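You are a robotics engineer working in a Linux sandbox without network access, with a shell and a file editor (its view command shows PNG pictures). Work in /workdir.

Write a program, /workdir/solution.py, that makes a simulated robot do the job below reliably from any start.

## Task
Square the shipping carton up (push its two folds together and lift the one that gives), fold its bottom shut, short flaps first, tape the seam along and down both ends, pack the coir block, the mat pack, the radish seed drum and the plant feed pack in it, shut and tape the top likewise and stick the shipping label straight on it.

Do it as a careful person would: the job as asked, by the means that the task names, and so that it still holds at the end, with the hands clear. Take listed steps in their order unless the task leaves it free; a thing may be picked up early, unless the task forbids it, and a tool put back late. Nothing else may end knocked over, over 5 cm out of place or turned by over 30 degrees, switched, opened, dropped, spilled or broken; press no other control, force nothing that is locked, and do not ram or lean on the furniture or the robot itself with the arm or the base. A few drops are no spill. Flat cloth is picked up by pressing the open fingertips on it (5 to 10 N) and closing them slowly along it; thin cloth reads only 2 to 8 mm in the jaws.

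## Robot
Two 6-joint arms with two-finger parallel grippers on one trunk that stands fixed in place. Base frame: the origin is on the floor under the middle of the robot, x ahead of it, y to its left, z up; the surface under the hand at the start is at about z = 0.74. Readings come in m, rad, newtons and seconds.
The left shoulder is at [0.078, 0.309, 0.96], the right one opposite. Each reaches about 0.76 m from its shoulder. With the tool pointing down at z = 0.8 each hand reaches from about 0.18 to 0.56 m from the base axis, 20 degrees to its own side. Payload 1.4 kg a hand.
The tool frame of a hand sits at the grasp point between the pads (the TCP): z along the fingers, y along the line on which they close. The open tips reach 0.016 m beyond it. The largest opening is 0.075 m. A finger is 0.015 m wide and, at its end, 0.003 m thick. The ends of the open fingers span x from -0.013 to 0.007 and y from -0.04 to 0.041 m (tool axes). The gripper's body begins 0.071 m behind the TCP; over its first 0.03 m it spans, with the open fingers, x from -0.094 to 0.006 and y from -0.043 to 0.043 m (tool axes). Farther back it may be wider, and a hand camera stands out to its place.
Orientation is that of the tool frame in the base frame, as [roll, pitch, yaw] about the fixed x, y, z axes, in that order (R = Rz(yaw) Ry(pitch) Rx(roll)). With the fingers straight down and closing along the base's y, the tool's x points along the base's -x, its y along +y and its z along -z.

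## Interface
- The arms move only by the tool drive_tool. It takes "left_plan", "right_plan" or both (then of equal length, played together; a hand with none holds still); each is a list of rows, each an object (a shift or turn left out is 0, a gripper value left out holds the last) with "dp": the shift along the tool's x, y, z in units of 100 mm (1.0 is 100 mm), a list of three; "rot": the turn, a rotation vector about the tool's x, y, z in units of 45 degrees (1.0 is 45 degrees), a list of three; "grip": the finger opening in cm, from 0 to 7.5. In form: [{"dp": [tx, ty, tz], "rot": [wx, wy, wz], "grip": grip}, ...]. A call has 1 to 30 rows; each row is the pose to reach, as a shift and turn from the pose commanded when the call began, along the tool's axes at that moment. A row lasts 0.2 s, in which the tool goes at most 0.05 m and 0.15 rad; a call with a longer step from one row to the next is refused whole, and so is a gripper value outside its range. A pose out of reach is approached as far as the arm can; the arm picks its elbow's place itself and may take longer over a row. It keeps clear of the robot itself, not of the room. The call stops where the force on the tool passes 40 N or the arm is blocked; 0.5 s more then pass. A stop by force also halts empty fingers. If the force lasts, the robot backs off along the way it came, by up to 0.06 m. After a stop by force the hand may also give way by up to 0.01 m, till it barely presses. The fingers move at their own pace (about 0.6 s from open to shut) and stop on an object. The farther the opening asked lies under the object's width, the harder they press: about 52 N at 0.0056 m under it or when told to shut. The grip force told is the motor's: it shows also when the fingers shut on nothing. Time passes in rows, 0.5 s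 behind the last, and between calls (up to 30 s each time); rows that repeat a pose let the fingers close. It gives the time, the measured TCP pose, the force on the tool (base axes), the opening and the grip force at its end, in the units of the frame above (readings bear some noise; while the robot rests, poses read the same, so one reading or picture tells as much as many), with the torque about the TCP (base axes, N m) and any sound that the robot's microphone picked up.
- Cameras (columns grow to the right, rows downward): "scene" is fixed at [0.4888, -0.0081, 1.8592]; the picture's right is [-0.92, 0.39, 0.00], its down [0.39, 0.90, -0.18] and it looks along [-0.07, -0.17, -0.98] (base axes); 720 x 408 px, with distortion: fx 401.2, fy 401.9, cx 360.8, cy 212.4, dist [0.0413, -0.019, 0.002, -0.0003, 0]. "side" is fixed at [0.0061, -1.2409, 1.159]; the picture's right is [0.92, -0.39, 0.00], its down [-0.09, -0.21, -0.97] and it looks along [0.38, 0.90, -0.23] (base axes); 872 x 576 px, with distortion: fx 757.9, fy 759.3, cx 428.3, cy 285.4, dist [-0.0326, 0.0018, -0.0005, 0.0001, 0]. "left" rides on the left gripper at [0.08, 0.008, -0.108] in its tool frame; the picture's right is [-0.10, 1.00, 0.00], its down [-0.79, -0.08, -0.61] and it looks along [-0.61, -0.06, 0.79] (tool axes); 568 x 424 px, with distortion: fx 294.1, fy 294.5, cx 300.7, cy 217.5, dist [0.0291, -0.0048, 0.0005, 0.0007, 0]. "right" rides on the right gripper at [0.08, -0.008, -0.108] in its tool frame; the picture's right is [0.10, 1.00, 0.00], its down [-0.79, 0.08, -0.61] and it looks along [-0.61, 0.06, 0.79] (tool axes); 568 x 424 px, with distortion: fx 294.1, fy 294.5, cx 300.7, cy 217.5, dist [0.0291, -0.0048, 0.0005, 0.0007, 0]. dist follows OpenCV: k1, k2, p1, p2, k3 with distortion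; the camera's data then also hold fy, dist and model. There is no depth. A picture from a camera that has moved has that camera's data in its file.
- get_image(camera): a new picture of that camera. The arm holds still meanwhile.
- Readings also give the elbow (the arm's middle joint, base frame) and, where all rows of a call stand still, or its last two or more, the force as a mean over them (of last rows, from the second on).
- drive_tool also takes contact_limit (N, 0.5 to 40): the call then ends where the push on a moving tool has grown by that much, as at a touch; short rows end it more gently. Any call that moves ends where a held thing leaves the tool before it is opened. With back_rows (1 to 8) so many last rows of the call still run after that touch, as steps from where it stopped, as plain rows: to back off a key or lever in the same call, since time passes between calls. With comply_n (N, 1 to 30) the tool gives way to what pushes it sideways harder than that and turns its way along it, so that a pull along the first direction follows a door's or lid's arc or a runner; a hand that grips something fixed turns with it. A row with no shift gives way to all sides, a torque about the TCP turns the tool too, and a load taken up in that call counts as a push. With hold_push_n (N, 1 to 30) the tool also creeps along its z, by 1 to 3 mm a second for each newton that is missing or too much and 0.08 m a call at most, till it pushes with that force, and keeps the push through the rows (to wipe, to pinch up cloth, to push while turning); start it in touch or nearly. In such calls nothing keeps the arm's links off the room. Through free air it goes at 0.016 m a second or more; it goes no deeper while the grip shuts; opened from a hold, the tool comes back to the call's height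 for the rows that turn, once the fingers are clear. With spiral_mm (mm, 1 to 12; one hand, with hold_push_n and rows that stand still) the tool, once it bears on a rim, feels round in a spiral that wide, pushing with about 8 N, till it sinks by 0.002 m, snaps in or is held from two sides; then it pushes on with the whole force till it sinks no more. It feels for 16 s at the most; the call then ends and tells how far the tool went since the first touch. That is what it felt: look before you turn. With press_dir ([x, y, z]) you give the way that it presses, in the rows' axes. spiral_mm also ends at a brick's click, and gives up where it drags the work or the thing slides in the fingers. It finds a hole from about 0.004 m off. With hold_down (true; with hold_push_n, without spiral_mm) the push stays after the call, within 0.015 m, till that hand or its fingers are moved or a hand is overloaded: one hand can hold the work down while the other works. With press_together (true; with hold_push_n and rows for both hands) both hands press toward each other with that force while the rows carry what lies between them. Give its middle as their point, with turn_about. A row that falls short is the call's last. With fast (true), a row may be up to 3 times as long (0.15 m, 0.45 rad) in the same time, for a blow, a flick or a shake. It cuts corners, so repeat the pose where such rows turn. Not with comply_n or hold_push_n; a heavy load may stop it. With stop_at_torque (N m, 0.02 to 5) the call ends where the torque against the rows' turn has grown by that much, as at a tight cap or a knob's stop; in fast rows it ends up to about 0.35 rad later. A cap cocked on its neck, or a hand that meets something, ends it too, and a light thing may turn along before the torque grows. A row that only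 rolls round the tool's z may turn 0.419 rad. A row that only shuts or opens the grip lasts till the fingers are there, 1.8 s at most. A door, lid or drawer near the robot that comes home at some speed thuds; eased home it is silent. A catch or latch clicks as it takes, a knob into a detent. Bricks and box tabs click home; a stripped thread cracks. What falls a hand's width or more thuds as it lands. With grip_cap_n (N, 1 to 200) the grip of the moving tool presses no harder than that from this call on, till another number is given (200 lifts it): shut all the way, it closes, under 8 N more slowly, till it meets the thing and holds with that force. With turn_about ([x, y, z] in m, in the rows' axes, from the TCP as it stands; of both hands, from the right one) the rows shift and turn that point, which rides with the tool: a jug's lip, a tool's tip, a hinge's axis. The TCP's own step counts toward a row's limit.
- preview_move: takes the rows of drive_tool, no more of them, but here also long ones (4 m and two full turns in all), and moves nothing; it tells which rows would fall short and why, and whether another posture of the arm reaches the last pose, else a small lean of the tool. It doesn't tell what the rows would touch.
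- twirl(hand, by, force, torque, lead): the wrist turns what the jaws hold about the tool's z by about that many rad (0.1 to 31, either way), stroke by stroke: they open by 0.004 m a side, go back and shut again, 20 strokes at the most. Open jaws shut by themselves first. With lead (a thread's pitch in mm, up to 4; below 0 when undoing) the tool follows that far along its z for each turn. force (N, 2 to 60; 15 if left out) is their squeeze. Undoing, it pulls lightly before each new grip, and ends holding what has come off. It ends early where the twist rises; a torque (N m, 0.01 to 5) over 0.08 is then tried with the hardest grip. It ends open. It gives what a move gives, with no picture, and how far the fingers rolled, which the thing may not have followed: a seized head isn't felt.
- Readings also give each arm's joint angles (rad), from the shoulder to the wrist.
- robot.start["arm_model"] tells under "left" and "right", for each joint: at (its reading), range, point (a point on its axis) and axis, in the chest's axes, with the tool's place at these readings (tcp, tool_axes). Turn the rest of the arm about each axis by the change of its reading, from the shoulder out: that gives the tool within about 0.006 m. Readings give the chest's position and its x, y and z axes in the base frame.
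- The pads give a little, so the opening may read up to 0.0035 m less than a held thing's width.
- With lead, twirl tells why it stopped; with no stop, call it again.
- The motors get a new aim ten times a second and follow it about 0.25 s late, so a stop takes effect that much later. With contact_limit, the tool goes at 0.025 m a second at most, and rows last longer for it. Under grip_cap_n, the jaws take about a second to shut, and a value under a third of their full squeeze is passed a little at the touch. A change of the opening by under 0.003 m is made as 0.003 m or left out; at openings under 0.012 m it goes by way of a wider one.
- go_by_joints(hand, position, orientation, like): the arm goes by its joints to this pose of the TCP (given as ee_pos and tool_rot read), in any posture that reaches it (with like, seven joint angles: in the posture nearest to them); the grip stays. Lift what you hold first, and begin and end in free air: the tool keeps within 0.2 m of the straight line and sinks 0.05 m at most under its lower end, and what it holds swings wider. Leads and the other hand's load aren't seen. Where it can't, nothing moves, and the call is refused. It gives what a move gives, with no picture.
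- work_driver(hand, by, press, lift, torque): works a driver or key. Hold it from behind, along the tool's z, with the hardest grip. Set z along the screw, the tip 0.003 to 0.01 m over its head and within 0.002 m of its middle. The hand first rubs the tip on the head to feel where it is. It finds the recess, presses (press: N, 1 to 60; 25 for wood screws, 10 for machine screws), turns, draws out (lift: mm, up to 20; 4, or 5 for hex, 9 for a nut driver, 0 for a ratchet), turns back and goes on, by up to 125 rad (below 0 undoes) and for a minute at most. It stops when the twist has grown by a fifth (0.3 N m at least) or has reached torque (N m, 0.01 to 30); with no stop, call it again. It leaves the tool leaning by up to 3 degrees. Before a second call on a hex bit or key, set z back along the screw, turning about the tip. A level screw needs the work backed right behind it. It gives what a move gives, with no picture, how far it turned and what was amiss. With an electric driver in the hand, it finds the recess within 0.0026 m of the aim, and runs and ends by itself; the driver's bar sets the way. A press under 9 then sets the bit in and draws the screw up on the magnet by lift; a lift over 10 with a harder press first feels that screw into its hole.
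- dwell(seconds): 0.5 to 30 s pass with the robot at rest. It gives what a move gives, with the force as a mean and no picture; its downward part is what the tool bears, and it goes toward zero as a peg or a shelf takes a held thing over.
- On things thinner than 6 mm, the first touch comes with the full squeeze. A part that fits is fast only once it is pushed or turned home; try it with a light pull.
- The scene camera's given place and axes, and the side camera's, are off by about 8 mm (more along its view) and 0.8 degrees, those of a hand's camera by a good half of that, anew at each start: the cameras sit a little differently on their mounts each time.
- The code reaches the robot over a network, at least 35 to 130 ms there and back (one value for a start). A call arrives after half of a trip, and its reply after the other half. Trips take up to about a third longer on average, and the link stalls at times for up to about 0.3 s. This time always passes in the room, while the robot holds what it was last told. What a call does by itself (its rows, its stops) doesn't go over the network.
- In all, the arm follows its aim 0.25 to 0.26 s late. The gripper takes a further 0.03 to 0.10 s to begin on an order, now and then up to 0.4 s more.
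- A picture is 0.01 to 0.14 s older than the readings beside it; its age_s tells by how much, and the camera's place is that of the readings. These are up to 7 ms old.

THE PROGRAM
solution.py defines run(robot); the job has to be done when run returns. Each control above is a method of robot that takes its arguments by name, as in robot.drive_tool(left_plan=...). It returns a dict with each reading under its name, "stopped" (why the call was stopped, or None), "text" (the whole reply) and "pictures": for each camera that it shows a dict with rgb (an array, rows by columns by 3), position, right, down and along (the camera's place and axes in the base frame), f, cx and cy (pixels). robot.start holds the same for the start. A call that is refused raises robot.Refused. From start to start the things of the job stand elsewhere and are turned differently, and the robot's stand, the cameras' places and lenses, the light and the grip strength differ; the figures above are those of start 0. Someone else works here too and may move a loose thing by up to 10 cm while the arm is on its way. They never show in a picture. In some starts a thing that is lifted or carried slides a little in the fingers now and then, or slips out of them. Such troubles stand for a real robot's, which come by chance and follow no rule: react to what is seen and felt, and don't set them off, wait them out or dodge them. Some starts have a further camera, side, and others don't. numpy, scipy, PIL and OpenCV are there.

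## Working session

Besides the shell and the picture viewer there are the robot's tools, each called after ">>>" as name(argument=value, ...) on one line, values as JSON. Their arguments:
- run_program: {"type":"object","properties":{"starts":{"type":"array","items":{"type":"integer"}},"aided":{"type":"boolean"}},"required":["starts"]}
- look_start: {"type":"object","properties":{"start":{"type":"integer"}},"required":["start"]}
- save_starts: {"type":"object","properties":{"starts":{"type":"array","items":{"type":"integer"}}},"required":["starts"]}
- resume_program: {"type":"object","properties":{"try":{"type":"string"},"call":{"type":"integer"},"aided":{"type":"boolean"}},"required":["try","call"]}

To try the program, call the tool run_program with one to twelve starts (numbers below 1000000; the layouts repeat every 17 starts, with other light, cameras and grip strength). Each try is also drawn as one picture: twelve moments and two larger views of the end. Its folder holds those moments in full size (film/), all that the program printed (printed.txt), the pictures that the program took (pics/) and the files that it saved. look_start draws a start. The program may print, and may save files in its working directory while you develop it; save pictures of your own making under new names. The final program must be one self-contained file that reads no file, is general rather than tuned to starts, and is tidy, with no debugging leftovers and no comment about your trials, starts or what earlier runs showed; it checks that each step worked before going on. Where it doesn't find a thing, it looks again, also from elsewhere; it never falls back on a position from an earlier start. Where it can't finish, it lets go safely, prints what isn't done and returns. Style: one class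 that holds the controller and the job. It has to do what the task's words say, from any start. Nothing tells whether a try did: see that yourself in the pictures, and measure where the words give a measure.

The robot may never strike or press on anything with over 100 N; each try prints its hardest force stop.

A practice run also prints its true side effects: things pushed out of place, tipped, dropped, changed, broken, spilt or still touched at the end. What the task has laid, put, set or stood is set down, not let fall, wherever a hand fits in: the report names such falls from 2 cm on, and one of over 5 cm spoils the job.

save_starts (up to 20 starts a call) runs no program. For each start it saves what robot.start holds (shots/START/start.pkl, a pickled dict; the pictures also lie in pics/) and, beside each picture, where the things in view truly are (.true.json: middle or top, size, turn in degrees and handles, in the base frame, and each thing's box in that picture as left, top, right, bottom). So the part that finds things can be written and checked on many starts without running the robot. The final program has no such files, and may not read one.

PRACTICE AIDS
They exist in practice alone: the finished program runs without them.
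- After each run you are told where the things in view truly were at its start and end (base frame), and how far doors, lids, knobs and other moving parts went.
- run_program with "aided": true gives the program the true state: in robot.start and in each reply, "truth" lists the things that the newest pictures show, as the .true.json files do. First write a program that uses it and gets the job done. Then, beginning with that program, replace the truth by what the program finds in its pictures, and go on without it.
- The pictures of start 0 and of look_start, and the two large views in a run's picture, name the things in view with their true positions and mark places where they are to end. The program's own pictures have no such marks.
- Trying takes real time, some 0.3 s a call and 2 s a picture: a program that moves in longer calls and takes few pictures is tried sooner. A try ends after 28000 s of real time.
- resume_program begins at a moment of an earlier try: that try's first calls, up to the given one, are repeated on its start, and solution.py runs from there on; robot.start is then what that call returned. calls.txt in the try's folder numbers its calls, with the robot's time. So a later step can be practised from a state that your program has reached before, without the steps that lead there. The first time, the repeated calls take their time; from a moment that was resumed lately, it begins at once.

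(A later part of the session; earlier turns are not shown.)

View /workdir/v/a.png

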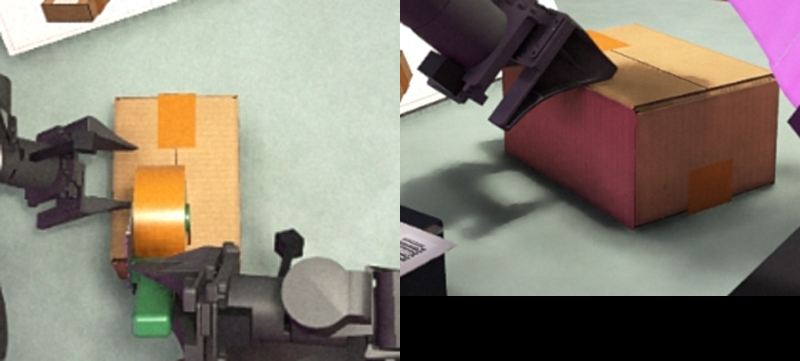

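```bash
cd /workdir; grep -E "^   (roll|check roller)" runs/063_start5/log.txt | sed 's/.*\] \[/[/' | tr '\n' ' '; python3 - <<'E'
from ed import *
put('gun_at','''    def gun_at(self, point, lean, push=ZERO):
        """The hand's pose that has the roller's axis at a point in the lid's axes and the handle leaning ahead."""
        lid = self.lid()
        R = lid.R @ rot(Y, -lean) @ np.column_stack([-Z, X, -Y]) @ WORKING_GRASP.R
        return Way(lid.at(*point) - R @ self.arms["right"].contact, R, None, lid.R @ push)
''')
put('roller','''    def roller(self):
        lid, pose = self.lid(), self.pose("right")
        return (pose.p + pose.R @ self.arms["right"].contact - lid.p) @ lid.R

    def correct_roller(self, error):
        """Notes that the roller lies so far, in the lid's axes, from where the grasp should have put it."""
        self.arms["right"].contact = self.arms["right"].contact + self.lid().R @ error @ self.pose("right").R
''')
sub('''        self.roller_error = ZERO
        if self.rehearsal:''','''        if self.rehearsal:''')
sub('''        self.roller_error = vec(0, y.flat[score.argmax()], z.flat[score.argmax()] + ROLLER_RADIUS)
        log('   check roller', self.roller_error, score.max())
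        if score.max() < 0.3 or norm(self.roller_error) > 0.025:
            raise Trouble("the roller is not where it should be")
''','''        error = vec(0, y.flat[score.argmax()], z.flat[score.argmax()] + ROLLER_RADIUS)
        log('   check roller', error, score.max())
        if score.max() < 0.3 or norm(error) > 0.035:
            raise Trouble("the roller is not where it should be")
        self.correct_roller(error)
''')
sub('self.heard, self.roller_error = "", ZERO','self.heard, self.tape_force = "", 7.0')
put('roller_miss','''    def roller_miss(self, at, trust=0.004):
        """How far the pressing roller is from a point of its track. It rests on the card, so a miss in that way is an error of the readings."""
        point, _, inward, _ = tape_track(at)
        if not self.rehearsal:
            self.correct_roller(np.clip((point - self.roller()) @ inward, -trust, trust) * inward)
        miss = point - self.roller()
        if abs(miss @ inward) > 0.015:
            raise Trouble("the roller has left its track")
        return miss - (miss @ inward) * inward
''')
put('land_roller','''    def land_roller(self, start, at):
        """Lifts the roller and sets it down lightly elsewhere on its track. Pressed round a corner, the soft arm would jump off."""
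        point, _, inward, lean = tape_track(at)
        self.move(0.06, right=[self.gun_at(p - 0.011 * way, leans) for p, _, way, leans in map(tape_track, np.linspace(start, at, 6))])
        for _ in range(3):
            miss = point - self.roller()
            log('   hover', miss)
            if norm(miss - (miss @ inward) * inward) < 0.004:
                break
            self.settle("right")
        self.move(0.04, right=self.gun_at(point + 0.008 * inward, lean, 1.8 * inward))
        log('   landed', self.roller())
        self.roller_miss(at, 0.01)
''')
put('roll_tape','''    def roll_tape(self, at, until):
        """Presses the roller along a straight part of its track; harder, if the tape is not heard to unroll. Tells all that was heard."""
        def press(target):
            nonlocal extra
            point, ahead, inward, lean = tape_track(target)
            self.move(0.05, right=self.gun_at(point, lean, (target > at) * 0.7 * ahead + (self.tape_force - 1.5 * inward[2]) * inward + extra))
            miss = self.roller_miss(target)
            extra = np.clip(extra + vec(35, 70, 70) * miss, -4, 4)
            log('   roll', target, self.roller(), extra.round(1), mm((self.arms['right'].contact @ WORKING_GRASP.R.T + WORKING_GRASP.p - ROLLER)), self.heard)
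            return target - max(0, miss @ ahead - 0.004)

        extra, heard, self.heard = ZERO, "", ""
        press(at)
        for _ in range(16):
            heard, self.heard = heard + self.heard, "rip" if self.rehearsal else ""
            reached = press(min(at + np.clip((until - at) / 2, 0.014, 0.024), until))
            if "rip" not in self.heard and reached > at + 0.012 and self.tape_force < 9:
                press(at)
                self.tape_force += 1
            elif reached > until - 0.003:
                return heard + self.heard
            else:
                at = reached
        raise Trouble("the tape gun does not move on")
''')
sub('''        self.move(0.08, right=[self.gun_at((0.15, 0, 0), 0), self.gun_at((0.14, 0, -0.052), -5)])
        self.land_roller(-0.178, -0.173)
        self.roll_tape(-0.173, -0.138)
        self.heard = ""
        self.land_roller(-0.135, -0.114)
        self.land_roller(-0.114, -0.093)
        self.roll_tape(-0.093, -0.04)
''','''        self.move(0.08, right=self.gun_at((0.1, 0, 0.04), 0))
        self.land_roller(-0.085, -0.085)
        self.land_roller(-0.085, -0.172)
        heard = [self.roll_tape(-0.172, -0.138).replace("snap", "", 1)]
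        self.land_roller(-0.138, -0.096)
        heard.append(self.roll_tape(-0.096, -0.04))
''')
sub("R, 0.07, -15 * Z)]","R, 0.07, -20 * Z)]")
sub('''        self.roll_tape(-0.04, 0.093)
        self.land_roller(0.096, 0.117)
        self.land_roller(0.117, 0.141)
        self.roll_tape(0.141, 0.155)
        whole = "rip" in self.heard and "snap" not in self.heard
        self.roll_tape(0.155, 0.173)
        end, self.heard = tape_track(0.173)[0], ""
''','''        heard.append(self.roll_tape(-0.04, 0.094))
        self.land_roller(0.094, 0.14)
        heard.append(self.roll_tape(0.14, 0.156))
        self.roll_tape(0.156, 0.171)
        whole = all("rip" in sounds and "snap" not in sounds for sounds in heard)
        end, self.heard = tape_track(0.171)[0], ""
''')
sub("log('   check tape', whole, lean)","log('   check tape', whole, lean, self.tape_force, *heard)")
E
grep -n roller_error src/*; echo "NEW={'label':None,'tape_force':7.0}" > new.py; echo "STOP='taping'" > stop.py; ./mk - st.py new.py stop.py
```

```text
   check roller [0.0, -0.005, 0.003] 2.1135166 [0.004, -0.005, 0.003] [0.008, -0.005, 0.003] [0.008, -0.005, 0.007] [0.008, -0.005, 0.008] [0.008, -0.005, 0.008] [0.008, -0.005, 0.009] [0.008, -0.005, 0.009] [0.008, -0.005, 0.01] [0.008, -0.005, 0.01] [0.008, -0.005, 0.01] [0.008, -0.005, 0.01] [0.004, -0.005, 0.01] [0.0, -0.005, 0.01] 
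```

>>> resume_program(try="065_start5", call=610, aided=true)

```text
start 5: the program ran to its end; ended at 1198 s after 74 calls; force stops 0; side effects: plant feed pack was let fall 2 cm into its place; picture: runs/070_start5/film.png
truly, at the start (base frame, m): shipping carton middle [0.406, 0.003, 0.746], turned -92.0 degrees; coir block middle [0.597, 0.152, 0.76], turned 82.0 degrees; shipping carton inside top [0.361, 0.005, 0.822], turned -92.0 degrees; mat pack middle [0.628, 0.032, 0.758], turned -19.0 degrees; radish seed drum middle [0.606, -0.323, 0.766], turned 131.0 degrees; plant feed pack middle [0.614, -0.239, 0.765], turned -28.0 degrees; shipping label middle [0.417, 0.313, 0.819], turned -92.0 degrees; green tape gun middle [0.447, -0.461, 0.773], turned 2.0 degrees; shipping carton left bottom flap middle [0.322, 0.037, 0.752], turned to 0.0 degrees (shut 90.0, open 0.0); shipping carton front bottom flap middle [0.317, 0.007, 0.746], turned to 0.0 degrees (shut 90.0, open 0.0); shipping carton left wall middle [0.407, 0.033, 0.752], turned to 2.0 degrees (shut 90.0, open 0.0); label feeder middle [0.443, 0.312, 0.781], turned -92.0 degrees; shipping carton left top flap middle [0.492, 0.03, 0.752], turned to 0.0 degrees (shut 90.0, open 0.0); shipping carton back bottom flap middle [0.311, -0.143, 0.755], turned to 0.0 degrees (shut 90.0, open 0.0); shipping carton front top flap middle [0.494, 0.0, 0.746], turned to 0.0 degrees (shut 90.0, open 0.0); shipping carton back wall middle [0.4, -0.147, 0.755], turned to 178.0 degrees (shut 90.0, open 0.0)
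truly, at the end (base frame, m): shipping carton middle [0.399, -0.106, 0.796], turned 158.0 degrees; shipping label middle [0.417, 0.313, 0.819], turned -92.0 degrees; shipping carton right top flap middle [0.363, -0.009, 0.843], turned to 90.0 degrees (shut 90.0, open 0.0); shipping carton back top flap middle [0.441, 0.002, 0.847], turned to 90.3 degrees (shut 90.0, open 0.0); shipping carton front top flap middle [0.413, -0.07, 0.847], turned to 90.3 degrees (shut 90.0, open 0.0); shipping carton right wall middle [0.328, 0.006, 0.796], turned to 89.8 degrees (shut 90.0, open 0.0); shipping carton back wall middle [0.456, 0.037, 0.796], turned to 90.2 degrees (shut 90.0, open 0.0); shipping carton left top flap middle [0.491, -0.06, 0.843], turned to 90.0 degrees (shut 90.0, open 0.0); shipping carton right bottom flap middle [0.363, -0.009, 0.749], turned to 89.7 degrees (shut 90.0, open 0.0); shipping carton back bottom flap middle [0.441, 0.002, 0.746], turned to 90.0 degrees (shut 90.0, open 0.0); shipping carton front bottom flap middle [0.413, -0.07, 0.746], turned to 90.0 degrees (shut 90.0, open 0.0); shipping carton left wall middle [0.526, -0.074, 0.796], turned to 89.8 degrees (shut 90.0, open 0.0); label feeder middle [0.443, 0.312, 0.781], turned -92.0 degrees; green tape gun middle [0.442, -0.463, 0.773], turned 44.0 degrees
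truly, parts that move: shipping carton left bottom flap turns from 90 (shut) to 0 (open) degrees: 0 at the start, 0 to 89.8 on the way, 89.7 at the end; shipping carton front bottom flap turns from 90 (shut) to 0 (open) degrees: 0 at the start, 0 to 90.1 on the way, 90 at the end; shipping carton left wall turns from 90 (shut) to 0 (open) degrees: 2 at the start, 2 to 89.8 on the way, 89.8 at the end; shipping carton left top flap turns from 90 (shut) to 0 (open) degrees: 0 at the start, 0 to 90.2 on the way, 90 at the end; shipping carton back bottom flap turns from 90 (shut) to 0 (open) degrees: 0 at the start, 0 to 90.1 on the way, 90 at the end; shipping carton front top flap turns from 90 (shut) to 0 (open) degrees: 0 at the start, 0 to 90.4 on the way, 90.3 at the end; shipping carton back wall turns from 90 (shut) to 0 (open) degrees: 178 at the start, 90.2 to 178 on the way, 90.2 at the end; shipping carton right top flap turns from 90 (shut) to 0 (open) degrees: 87.2 at the start, 87.2 to 90.2 on the way, 90 at the end
```

```bash
cd /workdir && cat > tl <<'E'
#!/bin/bash
d=$(ls -d /workdir/runs/${1:-}* | tail -1); sed -n '/check roller/,/check tape\|TROUBLE/p' $d/log.txt | grep -E "^   (roll|hover|landed|check)|TROUB|box" | sed 's/0\.0*\([1-9]\)/.\0/g; s/\.0\././g; s/, /,/g; s/b:[0-9,-]* //' | tr -s ' ' | tr '\n' '|'; echo
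E
./tl; cat > a.py <<'E'
from off import *
V=views('070*')[-3:]
I=[load(f)[1].rgb for f in V]
mont(I[:2]+[I[2][100:330,220:530],cv2.imread(sorted(glob.glob('runs/070*/pics/*side.png'))[-1])[250:480,250:560,::-1]],4,400)
E
python3 a.py
```

```text
 check roller [0.0,-.015,.002] .8435761| box t:90,90,90,90 w89 [.398,-.106,.796] y158 t90| hover [-.001,-.002,-.016]| landed [.082,-.001,.009]| hover [-.012,-0.0,-.007]| hover [-.01,-.002,.001]| landed [.12,-0.0,-.052]| roll -.172 [.119,-0.0,-.049] [-0.0,0.0,.1] -8,4,15 | roll -.155 [.121,-.001,-.037] [-0.0,.1,.6] -8,7,15 snap,rip| roll -.144 [.121,.001,-.021] [-0.0,-0.0,.7] -8,8,15 rip| roll -.138 [.121,.001,-.016] [-0.0,-.1,1.0] -8,8,15 | hover [.002,0.0,-.005]| landed [.096,.005,.014]| roll -.096 [.096,.003,.014] [-0.0,-.2,0.0] -9,8,15 | roll -.072 [.077,0.0,.014] [-.2,-.3,0.0] -9,8,15 rip| roll -.056 [.063,.001,.014] [-.4,-.3,0.0] -9,8,15 rip| roll -.045 [.045,-0.0,.014] [-.4,-.3,0.0] -9,8,15 rip| roll -.04 [.04,-0.0,.014] [-.4,-.3,0.0] -10,8,15 rip| roll -.04 [.04,0.0,.014] [0.0,-0.0,0.0] -10,8,15 | roll -.016 [.017,.001,.014] [-0.0,-.1,0.0] -10,8,15 rip| roll .008 [-.008,-0.0,.014] [-0.0,-.1,0.0] -9,8,15 rip| roll .032 [-.035,.001,.014] [.1,-.2,0.0] -9,7,15 rip| roll .056 [-.061,0.0,.014] [.2,-.2,0.0] -8,7,15 rip| roll .075 [-.077,-.001,.014] [.3,-.1,0.0] -8,7,15 rip| roll .089 [-.092,-.001,.014] [.4,-0.0,0.0] -7,7,15 rip| roll .094 [-.096,-.002,.014] [.5,.1,0.0] -7,7,15 | hover [.012,0.0,.001]| landed [-.116,.008,-.008]| roll .14 [-.121,.004,-.007] [-0.0,-.3,-.6] -13,2,15 rip| roll .154 [-.12,-.002,-.029] [-0.0,-.2,-.6] -14,0,15 rip| box t:90,90,90,90 w89 [.399,-.106,.796] y158 t90| roll .156 [-.12,0.0,-.03] [-0.0,-0.0,-.1] -15,0,15 | roll .17 [-.12,.003,-.043] [-0.0,-.2,-.3] -15,-1,15 rip| check tape True 38 7.0 ,riprip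 ripripriprip ripripripripriprip riprip|
```

View /workdir/v/a.png

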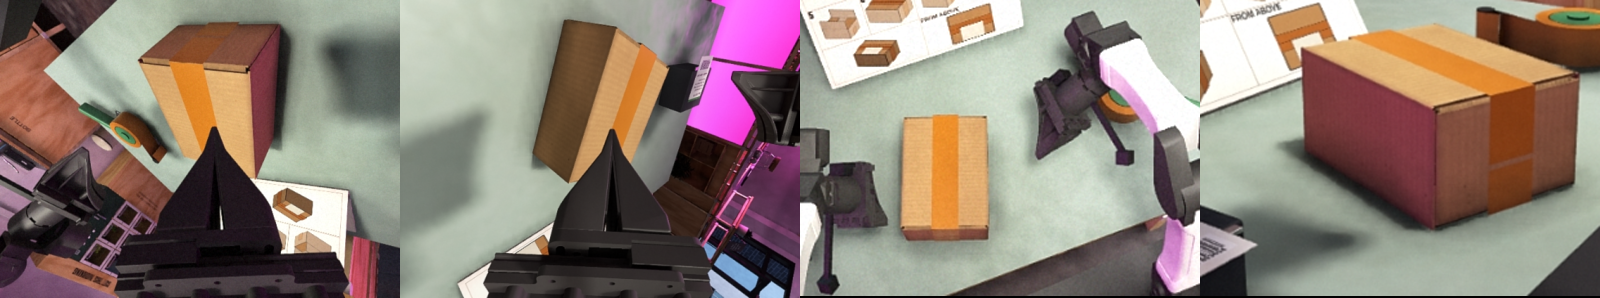

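```bash
cd /workdir && python3 - <<'E'
from ed import *
sub('''        heard = [self.roll_tape(-0.172, -0.138).replace("snap", "", 1)]
        self.land_roller(-0.138, -0.096)
        heard.append(self.roll_tape(-0.096, -0.04))
''','''        heard = [self.roll_tape(-0.172, -0.136).replace("snap", "", 1)]
        self.land_roller(-0.136, -0.0985)
        heard.append(self.roll_tape(-0.0985, -0.04))
''')
sub('''        self.land_roller(0.094, 0.14)
        heard.append(self.roll_tape(0.14, 0.156))
        self.roll_tape(0.156, 0.171)
''','''        self.land_roller(0.094, 0.144)
        heard.append(self.roll_tape(0.147, 0.161))
        self.roll_tape(0.161, 0.171)
''')
put('do_job','''    def do_job(self):
        try:
            self.persist("surveying the table", self.survey)
            self.mark('cal')
            self.plan_work()
            self.work_on()
            print("The carton is packed, taped and labelled.")
        except Trouble as trouble:
            left = {"the bottom": -1 not in self.taped, **{f"packing the {name}": name not in self.packed for name in GOODS},
                    "the top": 1 not in self.taped, "the label": not self.label}
            print(f"Stopped, because {trouble}. Not done: {', '.join(filter(left.get, left))}.")
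            log('EXC', trouble, self.where(trouble))
        self.attempt("clearing the hands", self.stow, *SIDE)

    def persist(self, task, *step):
        if not any(self.attempt(task, *step) for _ in range(3)):
            raise Trouble(f"{task} does not work")
''')
sub('''            if not any(self.attempt("looking at the carton", self.observe, before) for _ in range(3)):
                raise Trouble("the carton cannot be made out")
            if self.missed:
                self.hunt(self.missed)
''','''            self.persist("looking at the carton", self.observe, before)
            if self.missed:
                self.persist(f"looking for the {self.missed}", self.hunt, self.missed)
''')
sub("self.taped, self.tries, self.seed = set(), Counter(), 0","self.taped, self.packed, self.tries, self.seed = set(), set(), Counter(), 0")
sub('''        del self.things[name]
''','''        self.packed.add(self.things.pop(name).kind)
''')
sub('''        self.reading = self.robot.drive_tool(**plans, **options)
''','''        try:
            self.reading = self.robot.drive_tool(**plans, **options)
        except self.robot.Refused as refusal:
            raise Trouble(f"a move was refused: {refusal}") from None
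''')
sub('''            s.work_on()
        else:
            s = C(spy); s.keep(s.first_view); s.do_job()
        s.stow(*SIDE); log('DONE')''','''            s.work_on(); s.stow(*SIDE)
        else:
            s = C(spy); s.keep(s.first_view); s.do_job()
        if s.label: log('DONE')''')
open('src/90_run.py','w').write('''

def run(robot):
    Packer(robot).do_job()
''')
E
cat > fin <<'E'
#!/bin/bash
# builds the final solution.py
cd /workdir; cat src/*.py | grep -vE '^\s*(log\(|self\.pic\(|self\.lab\(|self\.mark\()' > solution.py; python3 -m py_compile solution.py; wc solution.py
E
chmod +x fin; cat >> drycls.py <<'E'
    def sight_roller(s): s.rehearsal or s.travel(right=s.gun_at((0.145, 0, 0.06), 12))
    def send(s,*a): super().send(*a); s.heard='rip'
E
sed -i 's/^        for hand in sorted(SIDE, key=lambda hand: s.aim(hand).p\[2\]): s.watch(hand)/&\n        s.label=s.tries["sticking the label on"]/' drycls.py
echo "NEW={'label':None,'tape_force':7.0,'packed':set()}" > new.py; time ./mk 5,9,32,35 | cut -c1-250
```

```text
9 2 0 steps EXC no pose of the right hand reaches there work_on:1998 next_step:1914 plan_squaring:1889 cheapest:302 cheapest:296 <lambda>:1889 rehearse:2039 rehearse:737 squaring_steps:1849 carry_carton:1315 cheapest:302 cheapest:296 plan:1312 rate:8
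While standing the carton bottom up at -90 degrees: no clear way for the right hand.
The carton is packed, taped and labelled.
32 396 25 steps DONE real 157 cpu 262 clock 863.6 TROUBLE no clear way for the right hand carry_carton:1319 travel:891 route:880
Stopped, because no pose of the right hand reaches there. Not done: the bottom, packing the coir block, packing the mat pack, packing the radish seed drum, packing the plant feed pack, the top, the label.
35 2 0 steps EXC no pose of the right hand reaches there work_on:1998 next_step:1914 plan_squaring:1889 cheapest:302 cheapest:296 <lambda>:1889 rehearse:2039 rehearse:737 squaring_steps:1849 carry_carton:1315 cheapest:302 cheapest:296 plan:1312 rate:
real	6m15.564s
user	6m14.554s
sys	0m0.545s
```

```bash
cd /workdir && cat > a.py <<'E'
from off import *
I=[]
for n in (9,32,35):
    s=full(n); im=np.full((500,640,3),255,np.uint8); px=lambda p:np.round(np.stack([320-p[...,1]*400,480-p[...,0]*400],-1)).astype(np.int32)
    B=[(b,(150,150,150)) for b in ROBOT_BODY]+[(b,(200,100,0) if k=='carton' else (0,0,0)) for k,t in s.things.items() for b in solid(t)]+[(Box(s.table.p,np.r_[TABLE/2,0],s.table.R),(0,150,0))]
    for b,c in B: cv2.polylines(im,[cv2.convexHull(px(lattice(b)))],True,c,1)
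    c=s.things['carton']; cv2.arrowedLine(im,px(c.p).tolist(),px(c.p+.1*c.R[:,0]).tolist(),(255,0,0),1); I.append(text(im,n))
    print(n,c.p,heading(c.R[:,0]).round(),'feeder',s.things['feeder'].p,heading(s.things['feeder'].R[:,0]).round(),'easel',s.things['leaflet'].p,heading(s.things['leaflet'].R[:,0]).round())
mont(I,3,520)
E
python3 a.py; for n in 9 32 35; do grep -E "^>>|   (work|squaring)|TROUB" /tmp/dry/$n/log.txt | head -12 | cut -c1-220; done
```

```text
9 [0.525 0.248 0.752] 38.0 feeder [0.411 0.534 0.746] 9.0 easel [0.751 0.228 0.746] 10.0
32 [ 0.331 -0.357  0.748] -116.0 feeder [0.57  0.071 0.742] -60.0 easel [ 0.63  -0.482  0.742] -32.0
35 [ 0.342 -0.331  0.738] -119.0 feeder [ 0.565 -0.022  0.732] -33.0 easel [ 0.569 -0.494  0.732] -32.0
   work [0.44, 0.03] -22 1.476 0.213 0.009 0.009 {'c': (0.009, 88, '440,30,873'), 'r': 'l fold_flaps:1428', 'a': 'lr fold_pair:1392'}
   work [0.44, -0.12] -33.0 1.459 0.094 0.02 0.009 {'c': (0.023, 88, '440,-120,869'), 'r': 'lr tumble:1360', 'a': 'lr fold_pair:1392', 'g': 'lr tumble:1360'}
   squaring [0.43, -0.28, 0.748] -80.0 1.228 5.19 0.111 0.001 0.128 {'c': (0.015, 135, '408,-154,799'), 'r': 'r carry_carton:1321', 'g': 'r carry_carton:1319', 'a': 'lr slide:1228'}
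>> moving the mat pack aside
   squaring [0.43, -0.28, 0.748] -80.0 1.228 5.19 0.111 0.001 0.128 {'c': (0.015, 135, '408,-154,799'), 'r': 'r carry_carton:1321', 'g': 'r carry_carton:1319', 'a': 'r slide:1226'}
>> moving the radish seed drum aside
   squaring [0.43, -0.28, 0.748] -80.0 1.228 5.19 0.111 0.001 0.128 {'c': (0.015, 135, '408,-154,799'), 'r': 'r carry_carton:1321', 'g': 'r carry_carton:1319', 'a': 'r slide:1226'}
>> laying the tape gun ready
   squaring [0.43, -0.28, 0.748] -80.0 1.228 5.19 0.111 0.001 0.128 {'c': (0.015, 135, '408,-154,799'), 'r': 'r carry_carton:1321', 'g': 'r carry_carton:1319', 'a': 'r slide:1226'}
>> sliding the flat carton
   squaring [0.43, -0.28, 0.748] -80.0 0.0 4.576 0.111 0.001 0.177 {'c': (0.015, 135, '408,-154,799'), 'g': 'r carry_carton:1319', 'a': 'lr bend:1265', 'r': 'r carry_carton:1321'}
>> squaring the carton
>> standing the carton bottom up at -90 degrees
   work [0.44, -0.18] -44.0 7.683 0.032 0.002 0.01 {'c': (0.012, 88, '440,-180,859'), 'r': 'r tumble:1354', 'a': 'lr fold_pair:1392', 'g': 'lr tumble:1360'}
```

View /workdir/v/a.png

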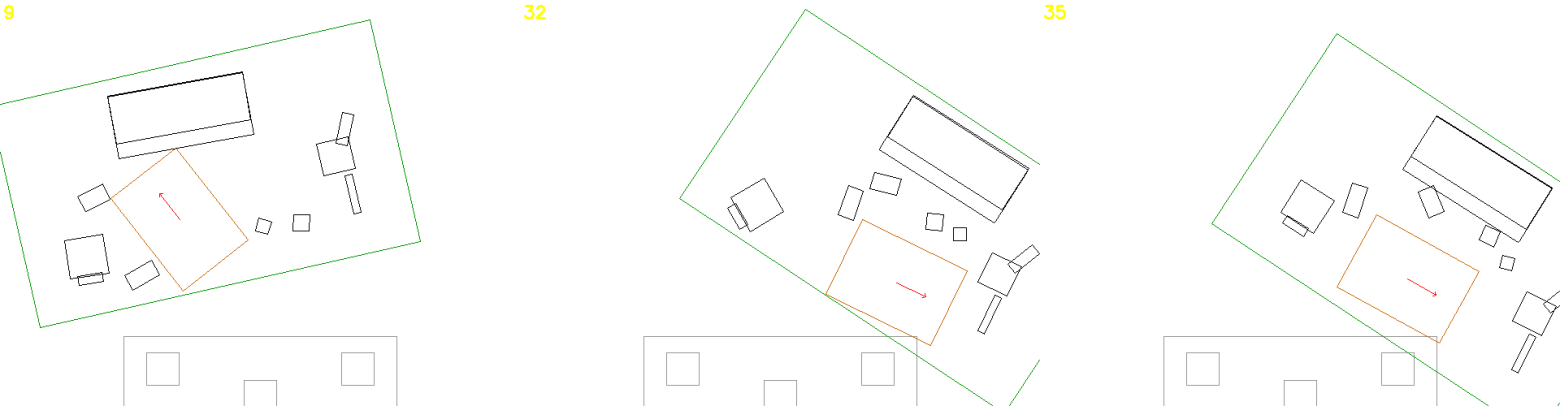

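```bash
cd /workdir && python3 - <<'E'
from ed import *
put('lay_out','''    def lay_out(self, goal):
        """Slides the flat carton toward where both hands can square it. A wide turn has to wait till it is there."""
        carton = self.things["carton"]
        if goal.R[:, 0] @ carton.R[:, 0] < cos(70) and norm(goal.p - carton.p) > 0.1:
            goal = changed(goal, R=carton.R)
        self.slide("carton", goal, {hand: vec(0, 0.1 * side, 0.007) for hand, side in SIDE.items()})
''')
sub('''        self.lay_out(goal)
        self.square_up()''','''        while not np.allclose(np.c_[goal.p, goal.R], np.c_[self.things["carton"].p, self.things["carton"].R]):
            self.lay_out(goal)
        self.square_up()''')
E
cat > a.py <<'E'
from off import *
import off
off.log=lambda *a:0
for n,work in ((9,Record(spot=vec(.44,.03),yaw=-22)),(35,Record(spot=vec(.44,-.18),yaw=-44))):
    s=full(n); s.__class__=Dev; s.work=work; c=s.things['carton']; C=Counter(); ok=[]
    for x,y,yaw in product((0.34,0.37,0.4,0.43,0.46),np.arange(0,0.3,0.04)*-1,(-70,-80,-90,-100,-110)):
        g=changed(c,p=vec(x,y,c.p[2]),R=rot(Z,yaw))
        if s.inside_table(g.p)>0.1:
            try: r=s.rehearse(Packer.squaring_steps,g); ok.append((round(r.cost,1),x,round(y,2),yaw,round(r.room,2),round(r.gap,3),r.why))
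            except Trouble as e: C[traceback.extract_tb(e.__traceback__)[4].name+str(e)]+=1
    print(n,C); [print(*o) for o in sorted(ok,key=lambda o:o[0])[:4]]
E
time python3 a.py
```

```text
9 Counter({'carry_cartonno pose of the right hand reaches there': 1})
5.3 0.46 -0.0 -100 0.13 -0.0 {'c': (-0.0, 2, '525,248,752'), 'r': 'r carry_carton:1326', 'g': 'l slide:1226', 'a': 'lr slide:1231'}
5.4 0.46 -0.0 -90 0.12 -0.0 {'c': (-0.0, 2, '525,248,752'), 'r': 'r carry_carton:1319', 'g': 'l slide:1226', 'a': 'lr slide:1228'}
5.4 0.46 -0.04 -100 0.12 -0.0 {'c': (-0.0, 2, '525,248,752'), 'r': 'r carry_carton:1321', 'g': 'l slide:1226', 'a': 'lr slide:1231'}
5.6 0.46 -0.0 -110 0.11 -0.0 {'c': (-0.0, 2, '525,248,752'), 'r': 'l square_up:1285', 'g': 'l slide:1226', 'a': 'lr slide:1231'}
35 Counter({'carry_cartonno pose of the right hand reaches there': 134})
77.5 0.46 -0.08 -70 0.04 -0.043 {'c': (-0.043, 135, '416,40,789'), 'r': 'r carry_carton:1319', 'g': 'lr slide:1231', 'a': 'r slide:1226'}
real	0m15.356s
user	0m15.444s
sys	0m0.067s
```

```bash
cd /workdir && python3 - <<'E'
from ed import *
sub('''            (hand, wall, turn), stages = choice, []
''','''            (short, hand, wall, turn), stages = choice, []
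            shift = spot + short * unit(arm_foot(hand)[:2] - spot) - carton.p[:2]
''')
sub("part * (spot - carton.p[:2]), self.table_z + lift","part * shift, self.table_z + lift")
sub("(slant[:, 0] / 50) ** 2 + abs(turn) / 180, ignore","(slant[:, 0] / 50) ** 2 + abs(turn) / 180 + 50 * short, ignore")
sub('''        best = cheapest(plan, product(SIDE, [wall for wall in LONG if carton.R[2] @ plates[wall].centre > -0.03],
                                      wrap(yaw - heading(carton.R[:, 0]) + vec(0, 180))))
''','''        ways = list(product(SIDE, [wall for wall in LONG if carton.R[2] @ plates[wall].centre > -0.03],
                            wrap(yaw - heading(carton.R[:, 0]) + vec(0, 180))))
        best = cheapest(lambda short: cheapest(plan, [(short, *way) for way in ways]), (0, 0.06, 0.1), 5)
''')
sub("stands it at a spot with that end up.","stands it, with that end up, at a spot or as near there as a hand gets.")
sub("product((0.34, 0.37, 0.4, 0.43), np.arange(0, 0.3, 0.04), (80, 90, 100, 110), (-1, 1))","product((0.34, 0.37, 0.4, 0.43, 0.46), np.arange(0, 0.3, 0.04), range(80, 121, 10), (-1, 1))")
sub("key=effort)[:120]","key=effort)[:200]")
E
sed -i 's/(-70,-80,-90,-100,-110)/(-80,-90,-100,-110,-120)/; s/((9,Record(spot=vec(.44,.03),yaw=-22))/((32,Record(spot=vec(.44,-.12),yaw=-33))/' a.py; time python3 a.py
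```

```text
32 Counter({'square_upno pose of the left hand reaches there': 4})
0.7 0.46 -0.28 -90 0.12 0.01 {'c': (0.01, 135, '460,-152,799'), 'r': 'r carry_carton:1321', 'g': 'lr bend:1265', 'a': 'r slide:1226'}
1.9 0.46 -0.28 -80 0.09 0.008 {'c': (0.008, 135, '438,-154,799'), 'r': 'r carry_carton:1323', 'g': 'lr square_up:1275', 'a': 'lr slide:1228'}
5.1 0.46 -0.24 -90 0.11 0.0 {'c': (0.0, 135, '460,-112,799'), 'r': 'r carry_carton:1321', 'g': 'lr bend:1265', 'a': 'r slide:1226'}
8.6 0.46 -0.24 -80 0.17 -0.005 {'c': (-0.005, 135, '438,-114,799'), 'r': 'r carry_carton:1321', 'g': 'lr bend:1265', 'a': 'lr slide:1228'}
35 Counter({'square_upno pose of the left hand reaches there': 3})
16.9 0.34 -0.24 -100 0.1 -0.012 {'c': (-0.012, 85, '403,-133,878'), 'r': 'l carry_carton:1328', 'g': 'lr square_up:1275', 'a': 'lr slide:1229'}
16.9 0.34 -0.28 -100 0.1 -0.012 {'c': (-0.012, 85, '403,-133,878'), 'r': 'l carry_carton:1328', 'g': 'l carry_carton:1323', 'a': 'lr slide:1229'}
16.9 0.34 -0.28 -110 0.1 -0.012 {'c': (-0.012, 85, '403,-133,878'), 'r': 'l carry_carton:1328', 'g': 'lr bend:1265', 'a': 'lr slide:1231'}
16.9 0.37 -0.24 -90 0.1 -0.012 {'c': (-0.012, 85, '403,-133,878'), 'r': 'l carry_carton:1328', 'g': 'lr slide:1228', 'a': 'l carry_carton:1321'}
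real	0m30.209s
user	0m30.332s
sys	0m0.068s
```

```bash
cd /workdir; ./mk 3 | cut -c1-200
```

```text
The carton is packed, taped and labelled.
3 360 22 steps DONE real 59 cpu 59 clock 764.6
```

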